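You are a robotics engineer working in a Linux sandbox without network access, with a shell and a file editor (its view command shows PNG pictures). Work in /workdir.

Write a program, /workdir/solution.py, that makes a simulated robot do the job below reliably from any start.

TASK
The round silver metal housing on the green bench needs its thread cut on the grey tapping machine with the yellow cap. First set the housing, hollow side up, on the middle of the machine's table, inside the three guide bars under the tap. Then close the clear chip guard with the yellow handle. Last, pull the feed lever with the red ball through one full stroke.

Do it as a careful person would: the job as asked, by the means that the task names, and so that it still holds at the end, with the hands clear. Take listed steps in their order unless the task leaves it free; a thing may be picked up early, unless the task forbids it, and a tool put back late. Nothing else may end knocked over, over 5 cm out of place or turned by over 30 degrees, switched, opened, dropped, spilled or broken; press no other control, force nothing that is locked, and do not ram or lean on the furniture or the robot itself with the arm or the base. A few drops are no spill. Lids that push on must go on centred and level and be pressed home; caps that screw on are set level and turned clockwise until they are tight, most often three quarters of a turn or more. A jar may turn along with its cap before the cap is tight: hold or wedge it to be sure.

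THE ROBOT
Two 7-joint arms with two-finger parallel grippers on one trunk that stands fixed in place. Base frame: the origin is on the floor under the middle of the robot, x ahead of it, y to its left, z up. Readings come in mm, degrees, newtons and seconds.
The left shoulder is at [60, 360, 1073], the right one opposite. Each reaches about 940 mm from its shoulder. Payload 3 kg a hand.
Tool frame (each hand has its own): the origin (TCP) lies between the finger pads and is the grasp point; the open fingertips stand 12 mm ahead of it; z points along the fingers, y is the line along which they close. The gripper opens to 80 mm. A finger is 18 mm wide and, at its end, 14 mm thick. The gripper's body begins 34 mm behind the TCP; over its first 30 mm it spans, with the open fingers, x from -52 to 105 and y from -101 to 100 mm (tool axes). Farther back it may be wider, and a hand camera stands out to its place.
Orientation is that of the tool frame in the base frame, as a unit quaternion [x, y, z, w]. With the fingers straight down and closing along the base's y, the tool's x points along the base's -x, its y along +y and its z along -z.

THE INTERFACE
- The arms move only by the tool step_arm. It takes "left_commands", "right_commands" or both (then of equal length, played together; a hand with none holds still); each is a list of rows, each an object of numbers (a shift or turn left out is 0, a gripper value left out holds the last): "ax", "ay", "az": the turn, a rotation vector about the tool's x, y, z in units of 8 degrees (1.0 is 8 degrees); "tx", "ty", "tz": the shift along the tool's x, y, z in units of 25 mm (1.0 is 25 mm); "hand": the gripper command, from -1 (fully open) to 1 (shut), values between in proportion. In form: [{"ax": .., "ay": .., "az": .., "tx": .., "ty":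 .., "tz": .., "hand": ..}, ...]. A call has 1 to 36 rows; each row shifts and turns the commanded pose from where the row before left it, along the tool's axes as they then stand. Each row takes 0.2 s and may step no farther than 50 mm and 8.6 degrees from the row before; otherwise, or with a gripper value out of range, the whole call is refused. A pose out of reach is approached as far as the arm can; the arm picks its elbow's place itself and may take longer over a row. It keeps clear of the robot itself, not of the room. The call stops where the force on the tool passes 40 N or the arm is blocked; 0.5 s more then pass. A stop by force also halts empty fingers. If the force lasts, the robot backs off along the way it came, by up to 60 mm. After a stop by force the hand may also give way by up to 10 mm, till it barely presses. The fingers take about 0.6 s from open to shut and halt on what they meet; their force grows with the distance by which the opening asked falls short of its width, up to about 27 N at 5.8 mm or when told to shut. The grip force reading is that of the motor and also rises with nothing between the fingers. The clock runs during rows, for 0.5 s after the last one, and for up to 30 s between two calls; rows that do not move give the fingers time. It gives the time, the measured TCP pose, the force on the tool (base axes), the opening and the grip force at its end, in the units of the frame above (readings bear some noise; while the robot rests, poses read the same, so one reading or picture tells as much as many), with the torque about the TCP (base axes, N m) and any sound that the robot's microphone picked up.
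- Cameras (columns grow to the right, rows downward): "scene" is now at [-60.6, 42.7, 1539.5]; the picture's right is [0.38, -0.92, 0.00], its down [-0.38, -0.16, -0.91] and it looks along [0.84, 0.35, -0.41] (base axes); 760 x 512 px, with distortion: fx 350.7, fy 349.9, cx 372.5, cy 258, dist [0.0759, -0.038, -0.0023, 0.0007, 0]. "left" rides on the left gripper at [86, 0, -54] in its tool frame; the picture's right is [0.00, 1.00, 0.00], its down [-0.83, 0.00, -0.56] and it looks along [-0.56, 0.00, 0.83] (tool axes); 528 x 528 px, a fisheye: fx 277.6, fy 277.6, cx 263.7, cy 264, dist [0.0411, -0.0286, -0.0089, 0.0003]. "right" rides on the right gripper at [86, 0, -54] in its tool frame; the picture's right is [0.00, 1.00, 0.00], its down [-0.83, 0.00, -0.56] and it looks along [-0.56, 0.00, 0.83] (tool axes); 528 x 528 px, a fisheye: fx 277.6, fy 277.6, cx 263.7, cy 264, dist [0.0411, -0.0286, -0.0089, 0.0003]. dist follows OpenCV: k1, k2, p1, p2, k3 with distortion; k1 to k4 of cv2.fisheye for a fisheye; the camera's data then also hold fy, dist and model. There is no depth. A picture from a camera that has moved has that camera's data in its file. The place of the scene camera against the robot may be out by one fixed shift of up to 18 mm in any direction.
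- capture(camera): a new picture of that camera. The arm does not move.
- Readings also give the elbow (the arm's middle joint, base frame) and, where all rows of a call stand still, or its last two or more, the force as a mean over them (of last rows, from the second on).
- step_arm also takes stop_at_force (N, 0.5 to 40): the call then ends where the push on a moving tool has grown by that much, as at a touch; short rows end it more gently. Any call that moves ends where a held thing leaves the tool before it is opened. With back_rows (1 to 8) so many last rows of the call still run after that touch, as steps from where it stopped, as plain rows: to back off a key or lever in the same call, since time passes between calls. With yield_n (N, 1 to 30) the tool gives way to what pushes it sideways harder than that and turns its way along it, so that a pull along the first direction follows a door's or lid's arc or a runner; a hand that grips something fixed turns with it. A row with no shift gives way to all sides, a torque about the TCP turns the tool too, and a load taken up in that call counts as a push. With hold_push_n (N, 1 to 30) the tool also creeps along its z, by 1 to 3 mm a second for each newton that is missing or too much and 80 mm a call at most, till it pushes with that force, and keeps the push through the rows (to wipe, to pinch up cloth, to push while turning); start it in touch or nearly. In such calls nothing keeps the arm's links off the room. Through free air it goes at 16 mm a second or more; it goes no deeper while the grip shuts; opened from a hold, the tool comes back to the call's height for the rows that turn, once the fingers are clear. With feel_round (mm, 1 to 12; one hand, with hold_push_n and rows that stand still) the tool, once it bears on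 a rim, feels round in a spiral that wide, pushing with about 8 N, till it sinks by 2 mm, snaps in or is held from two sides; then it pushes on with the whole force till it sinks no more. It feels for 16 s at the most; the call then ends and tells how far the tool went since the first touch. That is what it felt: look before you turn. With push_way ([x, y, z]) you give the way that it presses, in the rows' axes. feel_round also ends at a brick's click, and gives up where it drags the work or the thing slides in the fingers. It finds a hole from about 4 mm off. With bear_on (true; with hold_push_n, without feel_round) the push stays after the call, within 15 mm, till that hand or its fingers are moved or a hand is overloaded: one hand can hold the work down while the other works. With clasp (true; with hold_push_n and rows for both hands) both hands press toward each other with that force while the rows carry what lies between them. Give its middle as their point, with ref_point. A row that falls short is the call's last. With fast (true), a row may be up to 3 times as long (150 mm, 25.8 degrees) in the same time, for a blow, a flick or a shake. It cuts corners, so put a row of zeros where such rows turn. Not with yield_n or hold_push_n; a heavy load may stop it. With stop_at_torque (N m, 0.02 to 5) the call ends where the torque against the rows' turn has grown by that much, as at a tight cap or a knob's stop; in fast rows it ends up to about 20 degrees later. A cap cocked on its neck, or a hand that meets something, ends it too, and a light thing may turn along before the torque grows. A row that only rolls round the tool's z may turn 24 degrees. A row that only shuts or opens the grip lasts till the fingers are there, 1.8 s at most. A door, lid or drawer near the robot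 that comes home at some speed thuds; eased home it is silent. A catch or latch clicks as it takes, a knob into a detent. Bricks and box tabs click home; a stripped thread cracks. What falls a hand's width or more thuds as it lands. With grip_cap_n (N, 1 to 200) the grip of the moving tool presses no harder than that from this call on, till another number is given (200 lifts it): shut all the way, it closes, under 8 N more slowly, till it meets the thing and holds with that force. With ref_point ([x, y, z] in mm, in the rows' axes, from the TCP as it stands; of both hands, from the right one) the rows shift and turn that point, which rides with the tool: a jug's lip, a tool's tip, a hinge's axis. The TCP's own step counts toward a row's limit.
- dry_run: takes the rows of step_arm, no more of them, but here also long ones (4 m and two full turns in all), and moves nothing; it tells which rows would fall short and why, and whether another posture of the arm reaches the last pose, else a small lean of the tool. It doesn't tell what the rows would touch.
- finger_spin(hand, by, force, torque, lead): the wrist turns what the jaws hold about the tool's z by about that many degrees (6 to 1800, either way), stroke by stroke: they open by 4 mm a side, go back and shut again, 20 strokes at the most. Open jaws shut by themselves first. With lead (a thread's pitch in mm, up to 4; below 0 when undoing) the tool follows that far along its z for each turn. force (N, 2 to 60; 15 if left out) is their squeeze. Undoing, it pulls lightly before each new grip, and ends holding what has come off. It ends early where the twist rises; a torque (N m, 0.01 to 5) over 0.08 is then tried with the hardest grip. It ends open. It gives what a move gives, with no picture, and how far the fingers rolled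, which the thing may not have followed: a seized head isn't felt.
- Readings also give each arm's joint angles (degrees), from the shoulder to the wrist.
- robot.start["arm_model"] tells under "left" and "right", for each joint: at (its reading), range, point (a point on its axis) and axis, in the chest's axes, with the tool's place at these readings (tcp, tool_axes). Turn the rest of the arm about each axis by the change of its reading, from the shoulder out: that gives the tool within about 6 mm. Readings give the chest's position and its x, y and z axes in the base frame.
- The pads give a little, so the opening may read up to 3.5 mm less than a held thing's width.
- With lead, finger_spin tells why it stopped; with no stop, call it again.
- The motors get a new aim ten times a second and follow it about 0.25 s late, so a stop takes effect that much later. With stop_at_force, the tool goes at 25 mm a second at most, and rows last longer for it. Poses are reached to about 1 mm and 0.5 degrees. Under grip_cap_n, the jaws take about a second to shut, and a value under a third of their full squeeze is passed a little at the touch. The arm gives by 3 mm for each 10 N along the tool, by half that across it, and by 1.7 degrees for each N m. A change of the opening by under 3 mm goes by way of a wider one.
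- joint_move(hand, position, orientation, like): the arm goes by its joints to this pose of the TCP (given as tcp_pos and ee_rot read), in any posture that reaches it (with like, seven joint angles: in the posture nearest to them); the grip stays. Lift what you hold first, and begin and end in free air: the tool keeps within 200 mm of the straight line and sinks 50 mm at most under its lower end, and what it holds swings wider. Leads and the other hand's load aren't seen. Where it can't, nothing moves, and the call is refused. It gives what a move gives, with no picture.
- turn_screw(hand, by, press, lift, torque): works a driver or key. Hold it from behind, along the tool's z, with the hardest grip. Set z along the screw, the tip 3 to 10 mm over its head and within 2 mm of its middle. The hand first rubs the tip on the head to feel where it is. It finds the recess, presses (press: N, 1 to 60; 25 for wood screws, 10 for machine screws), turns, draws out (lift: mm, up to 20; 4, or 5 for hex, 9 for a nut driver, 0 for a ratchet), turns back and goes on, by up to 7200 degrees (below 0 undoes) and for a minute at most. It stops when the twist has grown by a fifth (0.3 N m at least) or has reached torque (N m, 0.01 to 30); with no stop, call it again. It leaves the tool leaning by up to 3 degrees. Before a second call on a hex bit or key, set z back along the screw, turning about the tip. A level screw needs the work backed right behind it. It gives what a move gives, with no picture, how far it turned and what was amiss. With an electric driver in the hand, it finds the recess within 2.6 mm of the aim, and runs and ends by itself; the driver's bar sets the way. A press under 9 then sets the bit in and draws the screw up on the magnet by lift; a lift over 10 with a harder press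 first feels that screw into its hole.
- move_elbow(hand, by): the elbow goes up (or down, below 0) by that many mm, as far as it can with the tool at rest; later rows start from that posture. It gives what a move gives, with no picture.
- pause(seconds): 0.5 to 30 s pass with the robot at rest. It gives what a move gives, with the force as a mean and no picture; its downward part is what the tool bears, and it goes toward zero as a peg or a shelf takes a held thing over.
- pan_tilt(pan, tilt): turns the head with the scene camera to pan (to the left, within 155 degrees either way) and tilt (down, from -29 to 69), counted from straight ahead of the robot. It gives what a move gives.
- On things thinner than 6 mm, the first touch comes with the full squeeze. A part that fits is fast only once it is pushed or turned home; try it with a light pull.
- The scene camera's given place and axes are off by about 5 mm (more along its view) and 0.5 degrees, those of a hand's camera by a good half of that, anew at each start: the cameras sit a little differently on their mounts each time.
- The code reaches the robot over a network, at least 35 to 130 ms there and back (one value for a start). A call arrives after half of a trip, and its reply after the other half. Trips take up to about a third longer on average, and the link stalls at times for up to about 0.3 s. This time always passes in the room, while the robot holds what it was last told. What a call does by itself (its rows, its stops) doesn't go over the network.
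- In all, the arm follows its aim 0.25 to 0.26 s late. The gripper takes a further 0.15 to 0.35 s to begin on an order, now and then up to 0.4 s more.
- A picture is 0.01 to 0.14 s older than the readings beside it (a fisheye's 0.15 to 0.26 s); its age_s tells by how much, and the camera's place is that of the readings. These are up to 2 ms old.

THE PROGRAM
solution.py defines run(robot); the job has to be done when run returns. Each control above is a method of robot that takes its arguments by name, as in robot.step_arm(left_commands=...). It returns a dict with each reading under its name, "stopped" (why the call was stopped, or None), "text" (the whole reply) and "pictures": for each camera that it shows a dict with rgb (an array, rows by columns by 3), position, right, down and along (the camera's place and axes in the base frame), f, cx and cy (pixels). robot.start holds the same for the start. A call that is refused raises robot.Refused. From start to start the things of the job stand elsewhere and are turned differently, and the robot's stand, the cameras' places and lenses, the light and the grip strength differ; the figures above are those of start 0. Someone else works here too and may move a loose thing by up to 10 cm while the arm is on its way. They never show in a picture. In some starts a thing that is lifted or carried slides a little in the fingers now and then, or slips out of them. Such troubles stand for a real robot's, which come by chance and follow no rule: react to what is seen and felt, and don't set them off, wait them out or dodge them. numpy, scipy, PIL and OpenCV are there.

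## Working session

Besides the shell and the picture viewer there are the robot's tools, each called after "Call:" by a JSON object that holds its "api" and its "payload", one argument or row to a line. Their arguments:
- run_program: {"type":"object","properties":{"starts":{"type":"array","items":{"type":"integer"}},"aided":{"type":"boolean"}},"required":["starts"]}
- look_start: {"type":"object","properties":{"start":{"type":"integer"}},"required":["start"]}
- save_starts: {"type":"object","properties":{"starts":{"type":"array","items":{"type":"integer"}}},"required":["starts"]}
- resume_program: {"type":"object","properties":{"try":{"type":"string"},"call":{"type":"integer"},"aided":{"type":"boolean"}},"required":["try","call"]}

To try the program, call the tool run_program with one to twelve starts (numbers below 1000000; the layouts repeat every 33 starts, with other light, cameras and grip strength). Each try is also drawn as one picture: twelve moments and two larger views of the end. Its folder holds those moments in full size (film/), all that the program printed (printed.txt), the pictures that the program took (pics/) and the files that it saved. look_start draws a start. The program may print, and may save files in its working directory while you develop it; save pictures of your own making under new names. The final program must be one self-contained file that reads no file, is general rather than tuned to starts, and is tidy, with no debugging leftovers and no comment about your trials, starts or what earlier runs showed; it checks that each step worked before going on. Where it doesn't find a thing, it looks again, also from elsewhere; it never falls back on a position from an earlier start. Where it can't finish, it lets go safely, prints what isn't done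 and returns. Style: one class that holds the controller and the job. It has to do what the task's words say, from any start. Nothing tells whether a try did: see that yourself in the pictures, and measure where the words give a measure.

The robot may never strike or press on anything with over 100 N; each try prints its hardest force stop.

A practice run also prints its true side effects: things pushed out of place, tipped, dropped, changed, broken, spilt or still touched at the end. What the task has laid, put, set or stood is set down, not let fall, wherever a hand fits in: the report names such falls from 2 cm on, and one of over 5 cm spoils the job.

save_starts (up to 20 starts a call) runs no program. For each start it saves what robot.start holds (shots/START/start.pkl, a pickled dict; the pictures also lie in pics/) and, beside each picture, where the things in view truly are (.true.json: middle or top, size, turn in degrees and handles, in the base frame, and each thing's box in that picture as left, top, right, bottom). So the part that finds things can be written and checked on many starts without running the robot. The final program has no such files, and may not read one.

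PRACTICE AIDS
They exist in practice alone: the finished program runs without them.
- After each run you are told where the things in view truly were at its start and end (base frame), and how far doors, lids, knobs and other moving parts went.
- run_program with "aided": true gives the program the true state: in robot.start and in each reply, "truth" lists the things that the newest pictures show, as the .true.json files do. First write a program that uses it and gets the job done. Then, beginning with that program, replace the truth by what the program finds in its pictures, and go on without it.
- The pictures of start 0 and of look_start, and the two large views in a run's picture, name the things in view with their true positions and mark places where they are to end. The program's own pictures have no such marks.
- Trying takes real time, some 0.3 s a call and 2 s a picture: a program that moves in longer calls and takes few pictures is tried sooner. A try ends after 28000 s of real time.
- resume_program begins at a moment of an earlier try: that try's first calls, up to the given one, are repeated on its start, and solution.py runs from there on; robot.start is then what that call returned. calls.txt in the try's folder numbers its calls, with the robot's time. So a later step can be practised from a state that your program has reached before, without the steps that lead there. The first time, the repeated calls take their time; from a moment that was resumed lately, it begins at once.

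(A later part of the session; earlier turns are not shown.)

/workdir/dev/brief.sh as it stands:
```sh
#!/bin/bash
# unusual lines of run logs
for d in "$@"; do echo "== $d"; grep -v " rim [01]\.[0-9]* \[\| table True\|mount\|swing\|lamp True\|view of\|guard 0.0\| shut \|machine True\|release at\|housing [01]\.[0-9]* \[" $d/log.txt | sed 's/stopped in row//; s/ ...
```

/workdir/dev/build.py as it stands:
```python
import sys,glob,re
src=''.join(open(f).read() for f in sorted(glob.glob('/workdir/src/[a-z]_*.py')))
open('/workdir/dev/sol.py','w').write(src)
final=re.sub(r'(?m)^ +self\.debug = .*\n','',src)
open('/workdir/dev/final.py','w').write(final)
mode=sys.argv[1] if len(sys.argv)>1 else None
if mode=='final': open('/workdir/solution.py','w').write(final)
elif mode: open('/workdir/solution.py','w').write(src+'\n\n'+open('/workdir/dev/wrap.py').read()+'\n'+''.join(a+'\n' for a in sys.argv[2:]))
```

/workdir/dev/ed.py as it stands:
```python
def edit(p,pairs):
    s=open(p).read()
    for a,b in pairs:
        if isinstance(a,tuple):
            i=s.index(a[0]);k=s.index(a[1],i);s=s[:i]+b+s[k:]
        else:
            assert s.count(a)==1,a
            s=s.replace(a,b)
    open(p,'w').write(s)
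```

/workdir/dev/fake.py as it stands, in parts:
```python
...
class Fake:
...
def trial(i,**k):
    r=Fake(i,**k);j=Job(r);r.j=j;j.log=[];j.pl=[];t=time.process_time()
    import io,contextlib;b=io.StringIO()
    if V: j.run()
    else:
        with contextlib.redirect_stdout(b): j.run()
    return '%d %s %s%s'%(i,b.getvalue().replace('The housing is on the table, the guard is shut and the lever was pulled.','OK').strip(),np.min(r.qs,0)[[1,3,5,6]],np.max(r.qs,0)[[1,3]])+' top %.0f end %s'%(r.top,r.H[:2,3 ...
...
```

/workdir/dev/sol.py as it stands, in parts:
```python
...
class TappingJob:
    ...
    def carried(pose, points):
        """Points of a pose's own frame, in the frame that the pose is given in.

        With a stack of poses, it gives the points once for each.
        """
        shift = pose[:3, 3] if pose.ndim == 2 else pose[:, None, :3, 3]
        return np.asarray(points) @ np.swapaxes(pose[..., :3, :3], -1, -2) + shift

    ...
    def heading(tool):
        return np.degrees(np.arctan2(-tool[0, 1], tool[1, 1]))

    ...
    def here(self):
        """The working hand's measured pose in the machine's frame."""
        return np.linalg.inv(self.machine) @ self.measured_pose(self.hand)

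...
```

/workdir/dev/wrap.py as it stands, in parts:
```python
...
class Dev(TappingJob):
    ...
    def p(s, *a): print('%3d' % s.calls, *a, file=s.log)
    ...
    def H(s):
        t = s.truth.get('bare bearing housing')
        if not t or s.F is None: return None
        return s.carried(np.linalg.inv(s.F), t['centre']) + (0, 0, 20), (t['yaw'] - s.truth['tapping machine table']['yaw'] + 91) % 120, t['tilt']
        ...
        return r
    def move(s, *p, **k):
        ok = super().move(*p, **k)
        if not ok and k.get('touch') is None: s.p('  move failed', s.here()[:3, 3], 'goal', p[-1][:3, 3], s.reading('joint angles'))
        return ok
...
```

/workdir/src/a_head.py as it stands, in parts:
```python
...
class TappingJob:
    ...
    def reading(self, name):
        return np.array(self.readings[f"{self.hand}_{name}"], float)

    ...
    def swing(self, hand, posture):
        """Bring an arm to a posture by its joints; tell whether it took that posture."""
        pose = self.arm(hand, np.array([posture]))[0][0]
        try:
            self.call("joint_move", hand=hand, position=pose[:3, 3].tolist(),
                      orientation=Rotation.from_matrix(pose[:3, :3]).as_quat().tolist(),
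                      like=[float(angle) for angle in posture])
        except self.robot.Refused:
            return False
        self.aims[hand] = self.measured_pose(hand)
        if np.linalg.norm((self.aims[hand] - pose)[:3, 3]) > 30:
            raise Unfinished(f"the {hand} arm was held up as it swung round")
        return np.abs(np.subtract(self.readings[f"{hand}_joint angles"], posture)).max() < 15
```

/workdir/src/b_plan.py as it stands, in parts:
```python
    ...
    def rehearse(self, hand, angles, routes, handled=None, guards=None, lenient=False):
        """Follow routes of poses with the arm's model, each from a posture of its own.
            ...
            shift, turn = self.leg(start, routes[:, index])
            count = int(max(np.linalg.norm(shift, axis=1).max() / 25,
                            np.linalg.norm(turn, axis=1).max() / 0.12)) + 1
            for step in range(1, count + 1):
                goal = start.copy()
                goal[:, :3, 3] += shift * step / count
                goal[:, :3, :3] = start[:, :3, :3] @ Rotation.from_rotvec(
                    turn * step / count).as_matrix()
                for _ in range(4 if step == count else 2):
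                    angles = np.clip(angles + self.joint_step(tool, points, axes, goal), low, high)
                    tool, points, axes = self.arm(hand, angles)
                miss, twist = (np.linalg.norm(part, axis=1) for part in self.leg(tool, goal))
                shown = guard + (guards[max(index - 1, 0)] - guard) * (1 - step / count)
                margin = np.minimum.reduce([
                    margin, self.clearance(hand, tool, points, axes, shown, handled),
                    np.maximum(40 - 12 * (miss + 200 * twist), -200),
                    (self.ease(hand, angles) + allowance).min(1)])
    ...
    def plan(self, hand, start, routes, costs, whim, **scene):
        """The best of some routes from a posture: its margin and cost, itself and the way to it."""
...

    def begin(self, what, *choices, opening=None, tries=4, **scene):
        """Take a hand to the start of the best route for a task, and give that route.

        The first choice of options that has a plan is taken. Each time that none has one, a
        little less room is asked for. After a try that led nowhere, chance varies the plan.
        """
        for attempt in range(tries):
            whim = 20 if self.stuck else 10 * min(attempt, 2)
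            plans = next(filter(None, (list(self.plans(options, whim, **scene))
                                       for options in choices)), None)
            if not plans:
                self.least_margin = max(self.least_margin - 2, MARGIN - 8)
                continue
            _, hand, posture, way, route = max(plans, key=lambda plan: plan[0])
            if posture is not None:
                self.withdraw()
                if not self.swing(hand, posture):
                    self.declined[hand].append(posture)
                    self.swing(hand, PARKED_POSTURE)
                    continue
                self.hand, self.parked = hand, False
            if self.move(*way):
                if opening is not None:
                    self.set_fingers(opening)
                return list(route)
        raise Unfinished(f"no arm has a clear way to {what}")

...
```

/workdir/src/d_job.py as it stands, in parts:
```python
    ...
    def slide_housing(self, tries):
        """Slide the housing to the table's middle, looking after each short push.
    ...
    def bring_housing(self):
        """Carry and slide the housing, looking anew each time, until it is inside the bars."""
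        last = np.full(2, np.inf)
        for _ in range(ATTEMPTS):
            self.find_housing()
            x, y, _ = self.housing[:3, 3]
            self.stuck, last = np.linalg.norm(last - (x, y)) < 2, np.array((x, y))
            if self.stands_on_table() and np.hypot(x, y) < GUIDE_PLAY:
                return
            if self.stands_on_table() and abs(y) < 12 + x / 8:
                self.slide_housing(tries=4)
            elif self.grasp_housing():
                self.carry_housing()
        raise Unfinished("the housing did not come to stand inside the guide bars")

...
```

```bash
cd /workdir/dev && cat > /tmp/e4.py <<'EOF'
from ed import edit
edit('/workdir/src/a_head.py', [
('''        """Bring an arm to a posture by its joints; tell whether it took that posture."""
''', '''        """Bring an arm to a posture by its joints; tell whether it took one much like that."""
'''),
("posture)).max() < 15", "posture)).max() < 45"),
])
edit('/workdir/src/b_plan.py', [
("opening=None, tries=4, **scene", "opening=None, tries=6, **scene"),
("""        The first choice of options that has a plan is taken. Each time that none has one, a
        little less room is asked for. After a try that led nowhere, chance varies the plan.
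""", """        The first choice of options that has a plan is taken. Each time that none has one, a
        little less room is asked for. After a try that led nowhere, chance varies the plan.
        The arm picks its elbow's place itself, so each part is checked from its real posture.
"""),
("""            if self.move(*way):
""", """            if self.is_clear(way) and self.move(*way) and self.is_clear(route, **scene):
"""),
("""    def begin(self, what,""", """    def is_clear(self, route, **scene):
        \"\"\"Whether the working hand can take a route from the posture that its arm is in.\"\"\"
        margin = self.rehearse(self.hand, self.reading("joint angles")[None], [route], **scene)[0]
        return margin[0] > self.least_margin - 6

    def begin(self, what,"""),
])
edit('/workdir/src/d_job.py', [("self.slide_housing(tries=4)", "self.slide_housing(tries=6)")])
edit('/workdir/dev/wrap.py', [("    def move(s, *p, **k):", """    def is_clear(s, route, **k):
        ok = super().is_clear(route, **k)
        m = s.rehearse(s.hand, s.reading('joint angles')[None], [route], **k)[0][0]
        if m < 0: s.p('  unclear' if not ok else '  tight', list(k), round(m, 1), s.reading('joint angles').round())
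        return ok
    def move(s, *p, **k):""")])
EOF
PYTHONPATH=/workdir/dev python3 /tmp/e4.py && python3 build.py dev "TRUE=0"
bash all.sh
```

```text
0 OK [  14.   61.   18. -143.][ 75. 141.] top 53 end [-0.  0.] @table l30/2 | @H l30/0 | H lX lX l7/16 l7/16 rX rX rX | push l23/8 | guard l13/4 | lever l28/3 | @lamps l30/5
1 OK [  36.   68.   26. -202.][ 89. 142.] top 53 end [-0.  0.] @table l30/2 | @H l30/0 | H l9/14 | push l23/6 | guard l14/4 | lever l29/2 | @lamps l29/0
2 OK [  42.  125.   43. -121.][ 92. 162.] top 53 end [-0.  0.] @table r30/5 | @H r30/14 | H r6/19 r2/17 rX rX r5/19 lX lX lX | push r2/0 r4/7 r2/2 r6/4 lX lX lX | guard r9/5 | lever r12/2 | @lamps r27/2
3 OK [  54.   42.   41. -136.][ 85. 126.] top 53 end [-0.  0.] @table l30/2 | @H l29/0 | H l9/12 | push l20/2 | guard l14/4 | lever lX lX lX lX r9/9 | @lamps r25/0
4 OK [  47.   73.   44. -129.][ 85. 145.] top 53 end [-0.  0.] @table r30/2 | @H r30/0 | H r12/14 | push r20/2 | guard r15/4 | lever r29/2 | @lamps r29/0
5 OK [  46.   59.   27. -205.][ 92. 134.] top 53 end [-0. -0.] @table l30/2 | @H l30/0 | H l11/12 | push l16/0 | guard l14/4 | lever l26/4 | @lamps l30/0
6 OK [  39.   63.   54. -128.][ 85. 141.] top 53 end [-0.  0.] @table r30/2 | @H r30/0 | H r3/15 rX r9/15 | push r23/6 | guard r14/4 | lever r29/2 | @lamps r29/0
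7 OK [  52.   67.   36. -142.][ 87. 147.] top 53 end [-0.  0.] @table r30/5 | @H r30/2 | H r9/19 | push r7/6 | guard r15/4 | lever r29/2 | @lamps r29/0
8 OK [  53.   68.   35. -136.][ 89. 141.] top 53 end [-0. -0.] @table r30/5 | @H r30/0 | H r9/16 | push r9/0 | guard r15/4 | lever r29/2 | @lamps r29/0
9 OK [  45.   73.   25. -205.][ 91. 135.] top 53 end [-0.  0.] @table r30/2 | @H r30/0 | H r12/12 | push r15/6 | guard r15/4 | lever r29/2 | @lamps r29/0
10 OK [  25.   77.   12. -137.][ 78. 147.] top 53 end [-0.  0.] @table l30/5 | @H l30/3 | H l7/13 | push l16/0 | guard l15/4 | lever l29/2 | @lamps l28/0
11 OK [  36.   68.   19. -153.][ 87. 140.] top 53 end [-0.  0.] @table l30/5 | @H l30/0 | H l9/17 | push l16/0 | guard l15/4 | lever l29/2 | @lamps l29/0
12 OK [  45.   78.   29. -139.][ 83. 148.] top 53 end [-0.  0.] @table l30/5 | @H l30/0 | H l9/16 | push l16/0 | guard l15/4 | lever l29/2 | @lamps l29/0
13 OK [  24.   62.   19. -199.][ 88. 126.] top 53 end [-0.  0.] @table r30/2 | @H r30/0 | H r15/16 | push r23/2 | guard r15/4 | lever r28/3 | @lamps r30/0
14 OK [  42.   59.   26. -205.][ 91. 139.] top 53 end [-0. -0.] @table l30/2 | @H l30/0 | H l12/11 | push l16/0 | guard l14/4 | lever l26/4 | @lamps l30/0
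15 OK [  24.   79.   23. -206.][ 93. 142.] top 53 end [-0.  0.] @table r30/2 | @H r30/0 | H r6/12 r8/15 | push r22/6 | guard r15/4 | lever r29/2 | @lamps r29/0
16 OK [  48.   63.   38. -132.][ 88. 132.] top 53 end [-0.  0.] @table r30/2 | @H r30/0 | H r8/13 | push r20/2 | guard r15/4 | lever r28/3 | @lamps r30/0
17 OK [  16.   63.   19. -204.][ 87. 138.] top 53 end [-0.  0.] @table l30/2 | @H l29/3 | H l9/10 | push l16/4 | guard l15/4 | lever l28/3 | @lamps l30/5
18 OK [  36.   68.   18. -206.][ 86. 142.] top 53 end [-0. -0.] @table l30/2 | @H l30/0 | H l9/19 | push l14/0 | guard l14/4 | lever l29/2 | @lamps l29/0
19 OK [  54.   41.   32. -181.][ 92. 130.] top 53 end [-0.  0.] @table l30/2 | @H l30/0 | H l8/9 | push l16/0 | guard l14/4 | lever l8/4 | @lamps l27/0
```

```bash
cd /workdir/dev && cat t_moved.py; grep -h "housing 1\.\|housing 0\." ../runs/027_start134/log.txt | head -4 | cut -c1-120; cat > t_m2.py <<'EOF'
import numpy as np, sys, fake, sol
i=int(sys.argv[1]);r=fake.Fake(i);H0=r.H[:2,3].copy()
for k in eval(sys.argv[2]):
    rng=np.random.default_rng(100*i+k);a=k*45;H=H0+rng.uniform(60,100)*np.array([np.cos(np.radians(a)),np.sin(np.radians(a))]);H[0]=min(H[0],345)
    a,b=fake.trial(i,H=H,lug=rng.uniform(0,120))
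    print(H,a[:170].replace('setting the housing on the table, ','').replace('closing the guard, ','').replace('pulling the lever','').replace('\n',' '),' | '.join(x.replace('rX ','.').replace('lX ',',') for x in b if x[0] in 'Hp' or 'X' in x)[:230],flush=True)
EOF
export OMP_NUM_THREADS=1 OPENBLAS_NUM_THREADS=1; (timeout 560 python3 t_m2.py 2 "[0,1,2,3]" > m1.txt 2>&1 & timeout 560 python3 t_m2.py 2 "[4,5,6,7]" > m2.txt 2>&1; wait); cat m1.txt m2.txt
```

```text
import numpy as np, sys, fake, sol
rng=np.random.default_rng(int(sys.argv[1]))
for i in map(int,sys.argv[2:]):
    r=fake.Fake(i);j=fake.Job(r);j.machine=r.F;j.coils=r.coils
    while 1:
        d=rng.uniform(-100,100,2);p=r.H[:2,3]+d
        if 40<np.hypot(*d)<100 and p[0]<350 and j.offsets(np.array([*p,0]),j.coil_blocks()+[sol.TABLE])[0].min()>60: break
    lug=round(rng.uniform(0,120));p=p.round()
    a,b=fake.trial(i,H=p,lug=lug)
    print(p.astype(int),lug,a[:190].replace('setting the housing on the table, ','').replace('closing the guard, ','').replace('pulling the lever','').replace('\n',' '),' | '.join(x for x in b if 'X' in x or not 'OK' in a)[:170],flush=True)
 11   p03 housing 1.22 [270.   63.4   5. ] lean 0.0 err [-0.6 -0.1 -0. ] tilt 0 lugs 9.0 10 coils [ 180 -260   48 -260]
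 18   p05 housing 1.51 [281.1 130.6   5. ] lean 0.0 err [-0.2 -0.1 -0. ] tilt 0 lugs 10.0 11 coils [ 180 -260   48 -260]
 52   p11 housing 1.22 [77.3 -0.2 40. ] lean 0.0 err [-0.4 -0.4 -0. ] tilt 0 lugs 74.0 75 coils [ 180 -260   48 -260]
 76   p18 housing 1.15 [ 0.4  0.5 40. ] lean 0.0 err [ 0.3 -0.8 -0. ] tilt 0 lugs 76.0 77 coils [ 180 -260   48 -260]
[345.  62.] 2 OK [  35.  125.   56. -124.][ 81. 162.] top 53 end [-0.  0.] H ....,,,....,,,....,,,,....,,,r2/36 ...,,,lX | push r2/2 r4/7 r2/2 r6/4 ,,lX
[341. 133.] 2 OK [   5.  121.   22. -137.][ 84. 161.] top 53 end [-0. -0.] H ....,,,....,,,....,,,....,,,..r2/34 .,,lX | push r8/4 | guard .r19/4
[270. 136.] 2 OK [  44.  126.   16. -159.][ 92. 162.] top 53 end [-0.  0.] H ....,,,....,,,r10/50 | H r4/12 r3/14 r4/13 r4/16 ,,,lX | push r2/2 r4/7 r2/2 r6/4 ,,lX
[206. 127.] 2 OK [  39.  125.   47. -122.][ 75. 162.] top 53 end [-0.  0.] H r2/14 ...,,lX | push r4/0 r4/7 r2/2 r6/4 ,,lX
[189.  62.] 2 OK [  44.  126.   11. -155.][ 89. 161.] top 53 end [-0.  0.] H r4/17 r4/14 r6/13 r4/16 ,,,lX | push r3/2 r4/7 r2/2 r6/4 ,,lX
[202.  -6.] 2 OK [  31.  115.    5. -193.][ 75. 160.] top 53 end [-0.  0.] H r8/18 | push r6/0 r8/5 r6/0 r8/5 r6/11 r8/16 r6/10 r18/26 r6/15 r5/15 r7/15 r7/14 r6/11 r6/15 r10/15 | push r7/4
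[270. -32.] 2 OK [  38.  125.   55. -123.][ 78. 161.] top 53 end [-0.  0.] H r7/18 | push r3/4 r4/7 r2/2 r6/4 ,,lX
[320.  12.] 2 OK [  38.  125.   55. -123.][ 93. 161.] top 53 end [-0.  0.] H r8/20 | push r3/4 r4/7 r2/2 r6/4 ,,lX
```

```bash
cd /workdir/dev && cat > t_x.py <<'EOF'
import numpy as np, sys, fake, sol
i=2;k=5;r=fake.Fake(i);H0=r.H[:2,3].copy()
rng=np.random.default_rng(100*i+k);a=k*45;H=H0+rng.uniform(60,100)*np.array([np.cos(np.radians(a)),np.sin(np.radians(a))])
fake.V=1
class J(fake.Job):
    def is_clear(s,route,**k):
        ok=super().is_clear(route,**k)
        if not ok: print('unclear',k,s.rehearse(s.hand,s.reading('joint angles')[None],[route],**k)[0],s.reading('joint angles'),s.here()[:3,3],s.housing[:3,3])
        return ok
fake.Job=J
print(fake.trial(i,H=H,lug=rng.uniform(0,120))[0])
EOF
python3 t_x.py | cut -c1-200
```

```text
a view of the table right ['r30/5'] [ 212. -102.  157.] hd -29 -29 tilt 78 [ -59.   44.   84.  139. -103.  120.  -36.]
a view of the housing right ['r30/14'] [237. -47.  74.] hd -50 -50 tilt 44 [-76.  61.  91. 140. -88. 109. -25.]
the housing right ['r8/18'] [126. -35.  73.] hd 72 20 tilt 41 [-123.   50.   69.  159. -109.    5. -162.]
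  move failed None [107. -17.  34.] goal [107. -17.  23.] [-106.   62.   66.  137.  -83.   13. -184.]
unclear {} [-30.] [-117.   62.   74.  144.  -74.   17. -193.] [118.  14.  72.] [60.  0. 40.]
unclear {} [-30.] [-117.   62.   74.  144.  -74.   17. -193.] [118.  14.  72.] [60.  0. 40.]
unclear {} [-30.] [-117.   62.   74.  144.  -74.   17. -193.] [118.  14.  72.] [60.  0. 40.]
unclear {} [-27.] [-117.   62.   74.  144.  -74.   17. -193.] [118.  14.  72.] [60.  0. 40.]
unclear {} [-30.] [-117.   62.   74.  144.  -74.   17. -193.] [118.  14.  72.] [60.  0. 40.]
unclear {} [-30.] [-117.   62.   74.  144.  -74.   17. -193.] [118.  14.  72.] [60.  0. 40.]
a view of the table right ['r30/5'] [ 212. -102.  157.] hd -29 -29 tilt 78 [ -59.   44.   84.  139. -103.  120.  -36.]
a view of the housing right ['r30/11'] [123. -86. 104.] hd -54 -54 tilt 74 [-49.  55.  69. 115. -98. 125. -31.]
the housing on the table right ['r7/4'] [78.  0. 72.] hd 0 0 tilt 68 [-101.   38.   85.  159. -144.   74.  -42.]
the guard right ['r8/5'] [147.  -0. 190.] hd -0 -0 tilt 50 [-130.   49.  125.  144.  -93.   60.  -94.]
the lever right ['r11/2'] [168.  70. 209.] hd -0 -0 tilt 65 [-137.   54.  136.  129.  -92.   61. -111.]
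a view of the lamps right ['r27/2'] [177. -96. 383.] hd -6 -6 tilt 85 [-133.   31.  147.  145. -109.   77.  -63.]
The housing is on the table, the guard is shut and the lever was pulled.
2  [  31.  115.    5. -193.][ 75. 160.] top 53 end [-0.  0.]
```

```bash
cd /workdir/dev && cat > t_x.py <<'EOF'
import numpy as np, sys, fake, sol
i=2;k=5;r=fake.Fake(i);H0=r.H[:2,3].copy()
rng=np.random.default_rng(100*i+k);a=k*45;H=H0+rng.uniform(60,100)*np.array([np.cos(np.radians(a)),np.sin(np.radians(a))])
class J(fake.Job):
    def is_clear(s,route,**k):
        ok=super().is_clear(route,**k)
        if not ok:
            e=s.ease;c=s.clearance;rec=[]
            s.ease=lambda h,q:(rec.append(('e',e(h,q)[0],q[0])),e(h,q))[1]
            s.clearance=lambda h,t,*a:(rec.append(('c',c(h,t,*a),s.carried(np.linalg.inv(s.machine),t[0,:3,3]))),c(h,t,*a))[1]
            s.rehearse(s.hand,s.reading('joint angles')[None],[route],**k)
            for x in rec: print(*x,file=sys.stderr)
            print([ (p[:3,3],round(s.heading(p))) for p in route],file=sys.stderr);sys.exit()
        return ok
fake.Job=J
print(fake.trial(i,H=H,lug=rng.uniform(0,120))[0])
EOF
python3 t_x.py 2>&1 | cut -c1-250 | head -50
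```

```text
e [ 36. 123. 111.  39.  27.] [-117.   62.   74.  144.  -74.   17. -193.]
c [20.] [118.  14.  72.]
e [ 36. 123. 111.  39.  27.] [-117.   62.   74.  144.  -74.   17. -193.]
c [20.] [118.  14.  72.]
e [ 36. 123. 111.  39.  27.] [-117.   62.   74.  144.  -74.   17. -193.]
c [20.] [118.  14.  72.]
e [ 36. 123. 111.  39.  27.] [-117.   62.   74.  144.  -74.   17. -193.]
c [20.] [122.  13.  72.]
e [ 65. 106. 111.  39.  17.] [-114.   53.   70.  144.  -86.    7. -174.]
c [20.] [122.  14.  72.]
e [ 71. 103. 107.  45.  16.] [-112.   52.   69.  140. -111.    6. -144.]
c [21.] [129.  11.  73.]
e [ 66. 117. 110.  40.  26.] [-116.   58.   74.  143. -123.   16. -131.]
c [21.] [133.   9.  72.]
e [ 61. 127. 113.  35.  35.] [-119.   63.   77.  146. -131.   25. -122.]
c [21.] [137.   8.  72.]
e [ 55. 134. 115.  29.  43.] [-120.   67.   79.  148. -137.   33. -113.]
c [23.] [141.   6.  72.]
e [ 49. 138. 118.  23.  51.] [-121.   69.   81.  151. -141.   41. -106.]
c [25.] [145.   5.  72.]
e [ 44. 141. 121.  18.  59.] [-120.   71.   82.  154. -144.   49.  -99.]
c [28.] [148.   4.  72.]
e [ 40. 143. 123.  14.  67.] [-119.   72.   83.  156. -146.   57.  -92.]
c [32.] [152.   3.  72.]
e [ 36. 144. 125.  10.  76.] [-117.   72.   84.  158. -147.   66.  -86.]
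c [35.] [156.   1.  72.]
e [ 33. 145. 126.   7.  84.] [-114.   73.   84.  159. -146.   74.  -79.]
c [36.] [160.   0.  72.]
e [ 32. 146. 127.   6.  93.] [-111.   73.   85.  160. -145.   83.  -73.]
[(array([118.,  14.,  72.]), 70), (array([118.,  14.,  72.]), 70), (array([118.,  14.,  72.]), 70), (array([160.,   0.,  72.]), 0)]
```

```bash
cd /workdir/dev && cat > /tmp/e5.py <<'EOF'
from ed import edit
edit('/workdir/src/b_plan.py', [
("for _ in range(4 if step == count else 2):", "for _ in range(6 if len(routes) == 1 else 4 if step == count else 2):"),
])
EOF
PYTHONPATH=/workdir/dev python3 /tmp/e5.py && python3 build.py dev "TRUE=0" && export OMP_NUM_THREADS=1 OPENBLAS_NUM_THREADS=1; python3 t_x.py 2>&1 | cut -c1-250 | head -5; (timeout 520 python3 t_moved.py 11 0 1 3 4 5 6 7 8 9 0 7 > m1.txt 2>&1 & timeout 520 python3 t_moved.py 12 10 11 12 13 14 15 16 17 18 19 10 > m2.txt 2>&1; wait); cat m1.txt m2.txt | cut -c1-220
```

```text
2 OK [  44.  126.    5. -193.][ 84. 161.] top 53 end [-0.  0.]
[264 198] 72 0 OK [  12.   60.   12. -151.][ 76. 141.] top 53 end [-0.  0.] H lX lX lX l3/15 rX rX rX rX
[213  99] 95 1 OK [  54.   69.   27. -204.][ 92. 142.] top 53 end [-0.  0.] 
[267 118] 118 3 OK [  60.   42.   41. -135.][ 89. 126.] top 53 end [-0.  0.] lever lX lX lX lX r9/9
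[205 253] 58 4 OK [  36.   73.   37. -131.][ 81. 136.] top 53 end [-0.  0.] 
[278 145] 104 5 OK [  26.   58.   22. -136.][ 78. 134.] top 53 end [-0.  0.] 
[107 247] 33 6 OK [  28.   68.   44. -131.][ 74. 147.] top 53 end [-0.  0.] H r4/19 rX r3/15 r9/19
[323  32] 81 7 OK [  60.   68.   30. -165.][ 93. 145.] top 53 end [-0.  0.] 
[253 302] 26 8 OK [  46.   68.   30. -137.][ 86. 140.] top 53 end [-0. -0.] 
[282 276] 41 9 OK [  47.   73.   26. -206.][ 91. 149.] top 53 end [-0.  0.] 
[301 116] 21 0 OK [  13.   61.   17. -145.][ 74. 141.] top 53 end [-0.  0.] H lX lX l2/20 l7/15 lX rX rX rX
[330  27] 89 7 OK [  39.   66.   33. -135.][ 82. 147.] top 53 end [-0.  0.] 
[196 -68] 31 10 OK [  19.   73.   15. -158.][ 78. 147.] top 53 end [-0.  0.] 
[256 337] 114 11 OK [  46.   68.   27. -154.][ 89. 141.] top 53 end [-0.  0.] 
[246 338] 49 12 OK [  39.   78.   23. -140.][ 81. 147.] top 53 end [-0.  0.] 
[135 271] 79 13 OK [  23.   62.   19. -199.][ 88. 135.] top 53 end [-0.  0.] 
[237  59] 2 14 OK [  33.   58.   28. -204.][ 93. 134.] top 53 end [-0. -0.] 
[168 178] 94 15 OK [  23.   79.   22. -135.][ 78. 146.] top 53 end [-0.  0.] 
[321 255] 72 16 OK [  50.   63.   38. -131.][ 88. 147.] top 53 end [-0.  0.] 
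[236   6] 67 17 OK [  56.   62.   29. -202.][ 93. 138.] top 53 end [-0.  0.] 
[296 410] 98 18 OK [  53.   69.   27. -204.][ 93. 142.] top 53 end [-0. -0.] 
[177 -42] 92 19 OK [  23.   39.   20. -187.][ 84. 130.] top 53 end [-0.  0.] 
[ 164 -116] 10 10 OK [  13.   77.   12. -148.][ 78. 146.] top 53 end [-0.  0.] 
```

```bash
cd /workdir && cp dev/final.py dev/final_v3.py
```

```text
(no output)
```

Call:
{"api": "run_program", "payload": {
  "starts": [198,199,201,203,204,207,208,209,210,211],
  "aided": true
}}

```text
start 198: the program ran to its end; ended at 333 s after 129 calls; force stops 0; side effects: none; picture: runs/028_start198/film.png
truly, at the start (base frame, mm): bare bearing housing middle [767.0, 63.0, 820.0], turned -4.0 degrees; tapping machine table top [866.0, 442.0, 835.0], turned -135.0 degrees; tapping machine chip guard middle [782.0, 358.0, 1083.0], turned to 100.0 degrees (shut 0.0, open 100.0); tapping machine feed lever middle [916.0, 394.0, 1227.0], turned to -0.0 degrees (shut 0.0, open 100.0); varnish oven temp dial middle [422.0, 684.0, 1178.0], turned to 0.0 degrees (shut 0.0, open 270.0); tapping machine power switch middle [721.0, 527.0, 1107.0], turned to 90.0 degrees (shut 0.0, open 90.0)
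truly, at the end (base frame, mm): bare bearing housing middle [866.0, 441.0, 855.0], turned 109.0 degrees; tapping machine table top [866.0, 442.0, 835.0], turned -135.0 degrees; tapping machine chip guard middle [817.0, 393.0, 1006.0], turned to -0.0 degrees (shut 0.0, open 100.0); tapping machine feed lever middle [916.0, 394.0, 1227.0], turned to -0.0 degrees (shut 0.0, open 100.0); varnish oven temp dial middle [422.0, 684.0, 1178.0], turned to 0.0 degrees (shut 0.0, open 270.0)
truly, parts that move: tapping machine chip guard turns from 0 (shut) to 100 (open) degrees: 100 at the start, -0 to 100 on the way, -0 at the end; tapping machine feed lever turns from 0 (shut) to 100 (open) degrees: -0 at the start, -0 to 89.7 on the way, -0 at the end; varnish oven temp dial turns from 0 (shut) to 270 (open) degrees: 0 at the start, 0 to 0 on the way, 0 at the end; tapping machine power switch turns from 0 (shut) to 90 (open) degrees: 90 at the start, 90 to 90 on the way, 90 at the end; tapping machine quill slides from 0 (shut) to 85 (open) mm: -0 at the start, -0 to 75.1 on the way, 0 at the end; tapping machine tap turns from 0 (shut) to 360 (open) degrees: 0 at the start, 0 to 148504 on the way, 148504 at the end; blow-off cabinet power switch turns from 0 (shut) to 90 (open) degrees: 0 at the start, 0 to 0 on the way, 0 at the end; blow-off cabinet door turns from 0 (shut) to 105 (open) degrees: 0 at the start, 0 to 0 on the way, 0 at the end
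The housing is on the table, the guard is shut and the lever was pulled.

start 199: the program ran to its end; ended at 312 s after 155 calls; force stops 0; side effects: none; picture: runs/028_start199/film.png
truly, at the start (base frame, mm): bare bearing housing middle [617.0, -21.0, 820.0], turned -45.0 degrees; tapping machine table top [875.0, 150.0, 835.0], turned 180.0 degrees; tapping machine chip guard middle [756.0, 150.0, 1083.0], turned to 100.0 degrees (shut 0.0, open 100.0); tapping machine feed lever middle [876.0, 80.0, 1227.0], turned to -0.0 degrees (shut 0.0, open 100.0)
truly, at the end (base frame, mm): bare bearing housing middle [875.0, 150.0, 855.0], turned -75.0 degrees; tapping machine chip guard middle [805.0, 150.0, 1006.0], turned to -0.0 degrees (shut 0.0, open 100.0); tapping machine feed lever middle [876.0, 80.0, 1227.0], turned to -0.0 degrees (shut 0.0, open 100.0)
truly, parts that move: tapping machine chip guard turns from 0 (shut) to 100 (open) degrees: 100 at the start, -0 to 100 on the way, -0 at the end; tapping machine feed lever turns from 0 (shut) to 100 (open) degrees: -0 at the start, -0 to 89.6 on the way, -0 at the end; tapping machine power switch turns from 0 (shut) to 90 (open) degrees: 90 at the start, 90 to 90 on the way, 90 at the end; tapping machine quill slides from 0 (shut) to 85 (open) mm: -0 at the start, -0 to 75.1 on the way, 0 at the end; tapping machine tap turns from 0 (shut) to 360 (open) degrees: 0 at the start, 0 to 149429 on the way, 149429 at the end; blow-off cabinet power switch turns from 0 (shut) to 90 (open) degrees: 0 at the start, 0 to 0 on the way, 0 at the end; blow-off cabinet door turns from 0 (shut) to 105 (open) degrees: 0 at the start, 0 to 0 on the way, 0 at the end; varnish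 oven temp dial turns from 0 (shut) to 270 (open) degrees: 0 at the start, 0 to 0 on the way, 0 at the end
The housing is on the table, the guard is shut and the lever was pulled.

start 201: the program ran to its end; ended at 260 s after 119 calls; force stops 0; side effects: none; picture: runs/028_start201/film.png
truly, at the start (base frame, mm): bare bearing housing middle [721.0, -58.0, 820.0], turned -179.0 degrees; tapping machine table top [925.0, 50.0, 835.0], turned -180.0 degrees; tapping machine chip guard middle [806.0, 50.0, 1083.0], turned to 100.0 degrees (shut 0.0, open 100.0); tapping machine feed lever middle [926.0, -20.0, 1227.0], turned to -0.0 degrees (shut 0.0, open 100.0)
truly, at the end (base frame, mm): bare bearing housing middle [927.0, 50.0, 855.0], turned -169.0 degrees; tapping machine table top [925.0, 50.0, 835.0], turned -180.0 degrees; tapping machine chip guard middle [855.0, 50.0, 1006.0], turned to -0.0 degrees (shut 0.0, open 100.0); tapping machine feed lever middle [926.0, -20.0, 1227.0], turned to -0.0 degrees (shut 0.0, open 100.0)
truly, parts that move: tapping machine chip guard turns from 0 (shut) to 100 (open) degrees: 100 at the start, -0 to 100 on the way, -0 at the end; tapping machine feed lever turns from 0 (shut) to 100 (open) degrees: -0 at the start, -0 to 89.7 on the way, -0 at the end; tapping machine power switch turns from 0 (shut) to 90 (open) degrees: 90 at the start, 90 to 90 on the way, 90 at the end; tapping machine quill slides from 0 (shut) to 85 (open) mm: -0 at the start, -0 to 75.1 on the way, 0 at the end; tapping machine tap turns from 0 (shut) to 360 (open) degrees: 0 at the start, 0 to 190206 on the way, 190206 at the end; blow-off cabinet power switch turns from 0 (shut) to 90 (open) degrees: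 0 at the start, 0 to 0 on the way, 0 at the end; varnish oven temp dial turns from 0 (shut) to 270 (open) degrees: 0 at the start, 0 to 0 on the way, 0 at the end
The housing is on the table, the guard is shut and the lever was pulled.

start 203: the program ran to its end; ended at 246 s after 121 calls; force stops 0; side effects: none; picture: runs/028_start203/film.png
truly, at the start (base frame, mm): bare bearing housing middle [544.0, -35.0, 820.0], turned 40.0 degrees; tapping machine table top [875.0, 50.0, 835.0], turned -180.0 degrees; tapping machine chip guard middle [756.0, 50.0, 1083.0], turned to 100.0 degrees (shut 0.0, open 100.0); tapping machine feed lever middle [876.0, -20.0, 1227.0], turned to -0.0 degrees (shut 0.0, open 100.0)
truly, at the end (base frame, mm): bare bearing housing middle [876.0, 49.0, 855.0], turned 41.0 degrees; tapping machine chip guard middle [805.0, 50.0, 1006.0], turned to -0.0 degrees (shut 0.0, open 100.0); tapping machine feed lever middle [876.0, -20.0, 1227.0], turned to -0.0 degrees (shut 0.0, open 100.0); varnish oven temp dial middle [732.0, 535.0, 1178.0], turned to 0.0 degrees (shut 0.0, open 270.0)
truly, parts that move: tapping machine chip guard turns from 0 (shut) to 100 (open) degrees: 100 at the start, -0 to 100 on the way, -0 at the end; tapping machine feed lever turns from 0 (shut) to 100 (open) degrees: -0 at the start, -0 to 89.6 on the way, -0 at the end; varnish oven temp dial turns from 0 (shut) to 270 (open) degrees: 0 at the start, 0 to 0 on the way, 0 at the end; tapping machine power switch turns from 0 (shut) to 90 (open) degrees: 90 at the start, 90 to 90 on the way, 90 at the end; tapping machine quill slides from 0 (shut) to 85 (open) mm: -0 at the start, -0 to 75.1 on the way, 0 at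 the end; tapping machine tap turns from 0 (shut) to 360 (open) degrees: 0 at the start, 0 to 143963 on the way, 143963 at the end; blow-off cabinet power switch turns from 0 (shut) to 90 (open) degrees: 0 at the start, 0 to 0 on the way, 0 at the end
The housing is on the table, the guard is shut and the lever was pulled.

start 204: the program ran to its end; ended at 245 s after 116 calls; force stops 0; side effects: none; picture: runs/028_start204/film.png
truly, at the start (base frame, mm): bare bearing housing middle [630.0, -422.0, 820.0], turned -121.0 degrees; tapping machine table top [937.0, -371.0, 835.0], turned 135.0 degrees; tapping machine chip guard middle [853.0, -287.0, 1083.0], turned to 100.0 degrees (shut 0.0, open 100.0); tapping machine feed lever middle [889.0, -421.0, 1227.0], turned to -0.0 degrees (shut 0.0, open 100.0)
truly, at the end (base frame, mm): bare bearing housing middle [938.0, -372.0, 855.0], turned -62.0 degrees; tapping machine table top [937.0, -371.0, 835.0], turned 135.0 degrees; tapping machine chip guard middle [887.0, -322.0, 1006.0], turned to -0.0 degrees (shut 0.0, open 100.0); tapping machine feed lever middle [889.0, -421.0, 1227.0], turned to -0.0 degrees (shut 0.0, open 100.0); blow-off cabinet power switch middle [493.0, -642.0, 1138.0], turned to 0.0 degrees (shut 0.0, open 90.0); blow-off cabinet blow button middle [362.0, -779.0, 1138.0], slid to -0.0 (shut 0.0, open 5.0)
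truly, parts that move: tapping machine chip guard turns from 0 (shut) to 100 (open) degrees: 100 at the start, -0 to 100 on the way, -0 at the end; tapping machine feed lever turns from 0 (shut) to 100 (open) degrees: -0 at the start, -0 to 89.7 on the way, -0 at the end; blow-off cabinet power switch turns from 0 (shut) to 90 (open) degrees: 0 at the start, 0 to 0 on the way, 0 at the end; blow-off cabinet blow button slides from 0 (shut) to 5 (open) mm: -0 at the start, -0 to -0 on the way, -0 at the end; tapping machine quill slides from 0 (shut) to 85 (open) mm: -0 at the start, -0 to 75.1 on the way, 0 at the end; tapping machine tap turns from 0 (shut) to 360 (open) degrees: 0 at the start, 0 to 145490 on the way, 145490 at the end; tapping machine power switch turns from 0 (shut) to 90 (open) degrees: 90 at the start, 90 to 90 on the way, 90 at the end; blow-off cabinet door turns from 0 (shut) to 105 (open) degrees: 0 at the start, 0 to 0 on the way, 0 at the end
The housing is on the table, the guard is shut and the lever was pulled.

start 207: the program ran to its end; ended at 246 s after 121 calls; force stops 0; side effects: none; picture: runs/028_start207/film.png
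truly, at the start (base frame, mm): bare bearing housing middle [674.0, -287.0, 820.0], turned 91.0 degrees; tapping machine table top [875.0, -50.0, 835.0], turned 180.0 degrees; tapping machine chip guard middle [756.0, -50.0, 1083.0], turned to 100.0 degrees (shut 0.0, open 100.0); tapping machine feed lever middle [876.0, -120.0, 1227.0], turned to -0.0 degrees (shut 0.0, open 100.0)
truly, at the end (base frame, mm): bare bearing housing middle [876.0, -51.0, 855.0], turned 114.0 degrees; tapping machine table top [875.0, -50.0, 835.0], turned 180.0 degrees; tapping machine chip guard middle [805.0, -50.0, 1006.0], turned to -0.0 degrees (shut 0.0, open 100.0); tapping machine feed lever middle [876.0, -120.0, 1227.0], turned to -0.0 degrees (shut 0.0, open 100.0); varnish oven temp dial middle [732.0, 435.0, 1178.0], turned to 0.0 degrees (shut 0.0, open 270.0)
truly, parts that move: tapping machine chip guard turns from 0 (shut) to 100 (open) degrees: 100 at the start, -0 to 100 on the way, -0 at the end; tapping machine feed lever turns from 0 (shut) to 100 (open) degrees: -0 at the start, -0 to 89.7 on the way, -0 at the end; varnish oven temp dial turns from 0 (shut) to 270 (open) degrees: 0 at the start, 0 to 0 on the way, 0 at the end; tapping machine quill slides from 0 (shut) to 85 (open) mm: -0 at the start, -0 to 75.1 on the way, 0 at the end; tapping machine power switch turns from 0 (shut) to 90 (open) degrees: 90 at the start, 90 to 90 on the way, 90 at the end; tapping machine tap turns from 0 (shut) to 360 (open) degrees: 0 at the start, 0 to 145512 on the way, 145512 at the end; blow-off cabinet power switch turns from 0 (shut) to 90 (open) degrees: 0 at the start, 0 to 0 on the way, 0 at the end; blow-off cabinet door turns from 0 (shut) to 105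 (open) degrees: 0 at the start, 0 to 0 on the way, 0 at the end
The housing is on the table, the guard is shut and the lever was pulled.

start 208: the program ran to its end; ended at 240 s after 114 calls; force stops 0; side effects: none; picture: runs/028_start208/film.png
truly, at the start (base frame, mm): bare bearing housing middle [673.0, 404.0, 820.0], turned -99.0 degrees; tapping machine table top [875.0, 250.0, 835.0], turned -180.0 degrees; tapping machine chip guard middle [756.0, 250.0, 1083.0], turned to 100.0 degrees (shut 0.0, open 100.0); tapping machine feed lever middle [876.0, 180.0, 1227.0], turned to -0.0 degrees (shut 0.0, open 100.0)
truly, at the end (base frame, mm): bare bearing housing middle [876.0, 251.0, 855.0], turned -129.0 degrees; tapping machine chip guard middle [805.0, 250.0, 1006.0], turned to -0.0 degrees (shut 0.0, open 100.0); tapping machine feed lever middle [876.0, 180.0, 1227.0], turned to -0.0 degrees (shut 0.0, open 100.0)
truly, parts that move: tapping machine chip guard turns from 0 (shut) to 100 (open) degrees: 100 at the start, -0 to 100 on the way, -0 at the end; tapping machine feed lever turns from 0 (shut) to 100 (open) degrees: -0 at the start, -0 to 89.7 on the way, -0 at the end; tapping machine power switch turns from 0 (shut) to 90 (open) degrees: 90 at the start, 90 to 90 on the way, 90 at the end; tapping machine quill slides from 0 (shut) to 85 (open) mm: -0 at the start, -0 to 75.1 on the way, 0 at the end; tapping machine tap turns from 0 (shut) to 360 (open) degrees: 0 at the start, 0 to 151331 on the way, 151331 at the end; blow-off cabinet power switch turns from 0 (shut) to 90 (open) degrees: 0 at the start, 0 to 0 on the way, 0 at the end; varnish oven temp dial turns from 0 (shut) to 270 (open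) degrees: 0 at the start, 0 to 0 on the way, 0 at the end
The housing is on the table, the guard is shut and the lever was pulled.

start 209: the program ran to its end; ended at 258 s after 123 calls; force stops 0; side effects: none; picture: runs/028_start209/film.png
truly, at the start (base frame, mm): bare bearing housing middle [607.0, 97.0, 820.0], turned -4.0 degrees; tapping machine table top [925.0, 400.0, 835.0], turned 180.0 degrees; tapping machine chip guard middle [807.0, 400.0, 1083.0], turned to 100.0 degrees (shut 0.0, open 100.0); tapping machine feed lever middle [926.0, 330.0, 1227.0], turned to -0.0 degrees (shut 0.0, open 100.0)
truly, at the end (base frame, mm): bare bearing housing middle [926.0, 401.0, 855.0], turned 1.0 degrees; tapping machine table top [925.0, 400.0, 835.0], turned 180.0 degrees; tapping machine chip guard middle [855.0, 400.0, 1006.0], turned to -0.0 degrees (shut 0.0, open 100.0); tapping machine feed lever middle [926.0, 330.0, 1227.0], turned to -0.0 degrees (shut 0.0, open 100.0)
truly, parts that move: tapping machine chip guard turns from 0 (shut) to 100 (open) degrees: 100 at the start, -0 to 100 on the way, -0 at the end; tapping machine feed lever turns from 0 (shut) to 100 (open) degrees: -0 at the start, -0 to 89.7 on the way, -0 at the end; tapping machine power switch turns from 0 (shut) to 90 (open) degrees: 90 at the start, 90 to 90 on the way, 90 at the end; tapping machine quill slides from 0 (shut) to 85 (open) mm: -0 at the start, -0 to 75.1 on the way, 0 at the end; tapping machine tap turns from 0 (shut) to 360 (open) degrees: 0 at the start, 0 to 152237 on the way, 152237 at the end; blow-off cabinet power switch turns from 0 (shut) to 90 (open) degrees: 0 at the start, 0 to 0 on the way, 0 at the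 end; blow-off cabinet door turns from 0 (shut) to 105 (open) degrees: 0 at the start, 0 to 0 on the way, 0 at the end; varnish oven temp dial turns from 0 (shut) to 270 (open) degrees: 0 at the start, 0 to 0 on the way, 0 at the end
The housing is on the table, the guard is shut and the lever was pulled.

start 210: the program ran to its end; ended at 284 s after 143 calls; force stops 0; side effects: none; picture: runs/028_start210/film.png
truly, at the start (base frame, mm): bare bearing housing middle [659.0, -14.0, 820.0], turned -106.0 degrees; tapping machine table top [875.0, 250.0, 835.0], turned -180.0 degrees; tapping machine chip guard middle [756.0, 250.0, 1083.0], turned to 100.0 degrees (shut 0.0, open 100.0); tapping machine feed lever middle [876.0, 180.0, 1227.0], turned to -0.0 degrees (shut 0.0, open 100.0)
truly, at the end (base frame, mm): bare bearing housing middle [875.0, 249.0, 855.0], turned -45.0 degrees; tapping machine chip guard middle [805.0, 250.0, 1006.0], turned to -0.0 degrees (shut 0.0, open 100.0); tapping machine feed lever middle [876.0, 180.0, 1227.0], turned to -0.0 degrees (shut 0.0, open 100.0)
truly, parts that move: tapping machine chip guard turns from 0 (shut) to 100 (open) degrees: 100 at the start, -0 to 100 on the way, -0 at the end; tapping machine feed lever turns from 0 (shut) to 100 (open) degrees: -0 at the start, -0 to 89.7 on the way, -0 at the end; tapping machine power switch turns from 0 (shut) to 90 (open) degrees: 90 at the start, 90 to 90 on the way, 90 at the end; tapping machine quill slides from 0 (shut) to 85 (open) mm: -0 at the start, -0 to 75.1 on the way, 0 at the end; tapping machine tap turns from 0 (shut) to 360 (open) degrees: 0 at the start, 0 to 144669 on the way, 144669 at the end; blow-off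 cabinet power switch turns from 0 (shut) to 90 (open) degrees: 0 at the start, 0 to 0 on the way, 0 at the end; blow-off cabinet door turns from 0 (shut) to 105 (open) degrees: 0 at the start, 0 to 0 on the way, 0 at the end; varnish oven temp dial turns from 0 (shut) to 270 (open) degrees: 0 at the start, 0 to 0 on the way, 0 at the end
The housing is on the table, the guard is shut and the lever was pulled.

start 211: the program ran to its end; ended at 237 s after 116 calls; force stops 0; side effects: none; picture: runs/028_start211/film.png
truly, at the start (base frame, mm): bare bearing housing middle [684.0, -162.0, 820.0], turned 56.0 degrees; tapping machine table top [875.0, 50.0, 835.0], turned -180.0 degrees; tapping machine chip guard middle [756.0, 50.0, 1083.0], turned to 100.0 degrees (shut 0.0, open 100.0); tapping machine feed lever middle [876.0, -20.0, 1227.0], turned to -0.0 degrees (shut 0.0, open 100.0)
truly, at the end (base frame, mm): bare bearing housing middle [875.0, 51.0, 855.0], turned 136.0 degrees; tapping machine table top [875.0, 50.0, 835.0], turned -180.0 degrees; tapping machine chip guard middle [805.0, 50.0, 1006.0], turned to -0.0 degrees (shut 0.0, open 100.0); tapping machine feed lever middle [876.0, -20.0, 1227.0], turned to -0.0 degrees (shut 0.0, open 100.0); varnish oven temp dial middle [732.0, 535.0, 1178.0], turned to 0.0 degrees (shut 0.0, open 270.0)
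truly, parts that move: tapping machine chip guard turns from 0 (shut) to 100 (open) degrees: 100 at the start, -0 to 100 on the way, -0 at the end; tapping machine feed lever turns from 0 (shut) to 100 (open) degrees: -0 at the start, -0 to 89.7 on the way, -0 at the end; varnish oven temp dial turns from 0 (shut) to 270 (open) degrees: 0 at the start, 0 to 0 on the way, 0 at the end; tapping machine quill slides from 0 (shut) to 85 (open) mm: -0 at the start, -0 to 75.1 on the way, 0 at the end; tapping machine power switch turns from 0 (shut) to 90 (open) degrees: 90 at the start, 90 to 90 on the way, 90 at the end; tapping machine tap turns from 0 (shut) to 360 (open) degrees: 0 at the start, 0 to 145376 on the way, 145376 at the end; blow-off cabinet power switch turns from 0 (shut) to 90 (open) degrees: 0 at the start, 0 to 0 on the way, 0 at the end; blow-off cabinet door turns from 0 (shut) to 105 (open) degrees: 0 at the start, 0 to 0 on the way, 0 at the end
The housing is on the table, the guard is shut and the lever was pulled.
```

```bash
cd /workdir && grep -H "tight\|unclear\|move failed\|heard\|REFUSED\|Traceback\|None\|dq [1-9][0-9]" runs/028_*/log.txt | sed 's#runs/028_start##; s#/log.txt##' | cut -c1-150 | head -30; for s in 199 210; do bash dev/brief.sh runs/028_start$s | head -16; done
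```

```text
198: 18   p04 rim 0.36 None trueH [312.5 247.5   5. ] lug 102 tilt 0 tcp [378.  151.5  45.3] w 24.0
203: 15   p04 rim 0.08 None trueH [273. 134.   5.] lug 66 tilt 0 tcp [392.6  70.1  44.5] w 23.9
203: 74    heard: thud
204: 67    heard: thud
207: 15   p04 rim 0.1 None trueH [190. 142.   5.] lug 118 tilt 0 tcp [260.4 235.6  45. ] w 24.1
208: 67    heard: thud
209: 15   p04 rim 0.14 None trueH [334. 389.   5.] lug 28 tilt 0 tcp [367.3 346.5  43.4] w 24.0
209: 74    heard: thud
210: 15   p04 rim 0.11 None trueH [122. 294.   5.] lug 42 tilt 0 tcp [225.4 204.2  45. ] w 23.8
== runs/028_start199
 13 BEGIN the housing left l9/14 hd -34>-14 tilt 41 dq 0 t 40.0
 26   STOP  12  the held thing left the tool; (([202.4, 171.7,  39.3]), ([ 0.6, -0.2,  0.8]))
 32 BEGIN the housing left l9/13 hd -42>-14 tilt 41 dq 0 t 74.7
 48   STOP  5  the held thing left the tool;  (([167.9, 131.7,  47.7]), ([0.1, 0.3, 0.4]))
 54 BEGIN the housing left l9/16 hd -27>-14 tilt 41 dq 0 t 113.0
 74   STOP  11  F (([125.7,  15.7,  35.5]), ([-0.6,  0.2, -2.1]))
 81 BEGIN the housing on the table left l24/6 hd -1>-1 tilt 62 dq 3 t 164.0
105 BEGIN the guard left l15/4 hd -0>-0 tilt 50 dq 3 t 208.5
108   STOP  19  F (([107.7,   0.4, 158.1]), ([0.2, 0.2, 0.1]))
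112   p26 guard 1.0 -0.0 max 0.96
114 BEGIN the lever left l29/2 hd -0>-0 tilt 75 dq 1 t 239.5
148   stroke True 15 side 4 last [ 2.8  4.1 11.5] max 6.0
155 END t 311.8 cpu 54
== runs/028_start210
 13 BEGIN the housing left l9/17 hd -32>15 tilt 41 dq 0 t 38.9
 15   p04 rim 0.11 None trueH [122. 294.   5.] lug 42 tilt 0 tcp [225.4 204.2  45. ] w 23.8
 20 BEGIN the housing left l9/18 hd -30>15 tilt 41 dq 0 t 51.0
 33   STOP  8  F  (([133.1, 203.3,  14.6]), ([-0.8, -2.3,  1.2]))
 35   STOP  2  F  (([133.4, 203.9,  14.9]), ([ 0.7, -1.7, -2.1]))
 42 BEGIN the housing left l9/16 hd -14>15 tilt 41 dq 1 t 87.4
 62   STOP  11  F (([ 98.6, -41.6,  35.4]), ([ 0.5, -0.4, -1.7]))
 69 BEGIN the housing on the table left l16/0 hd 1>1 tilt 56 dq 1 t 139.1
 93 BEGIN the guard left l15/4 hd -0>-0 tilt 50 dq 4 t 182.2
 96   STOP  18  F (([106.5,   0.8, 158.2]), ([-0.3,  0.9, -0.4]))
100   p23 guard 1.0 -0.0 max 0.95
102 BEGIN the lever left l27/1 hd -0>-0 tilt 65 dq 1 t 210.1
136   stroke True 15 side 3 last [ 2.5  5.5 13.3] max 10.0
143 END t 283.6 cpu 46
```

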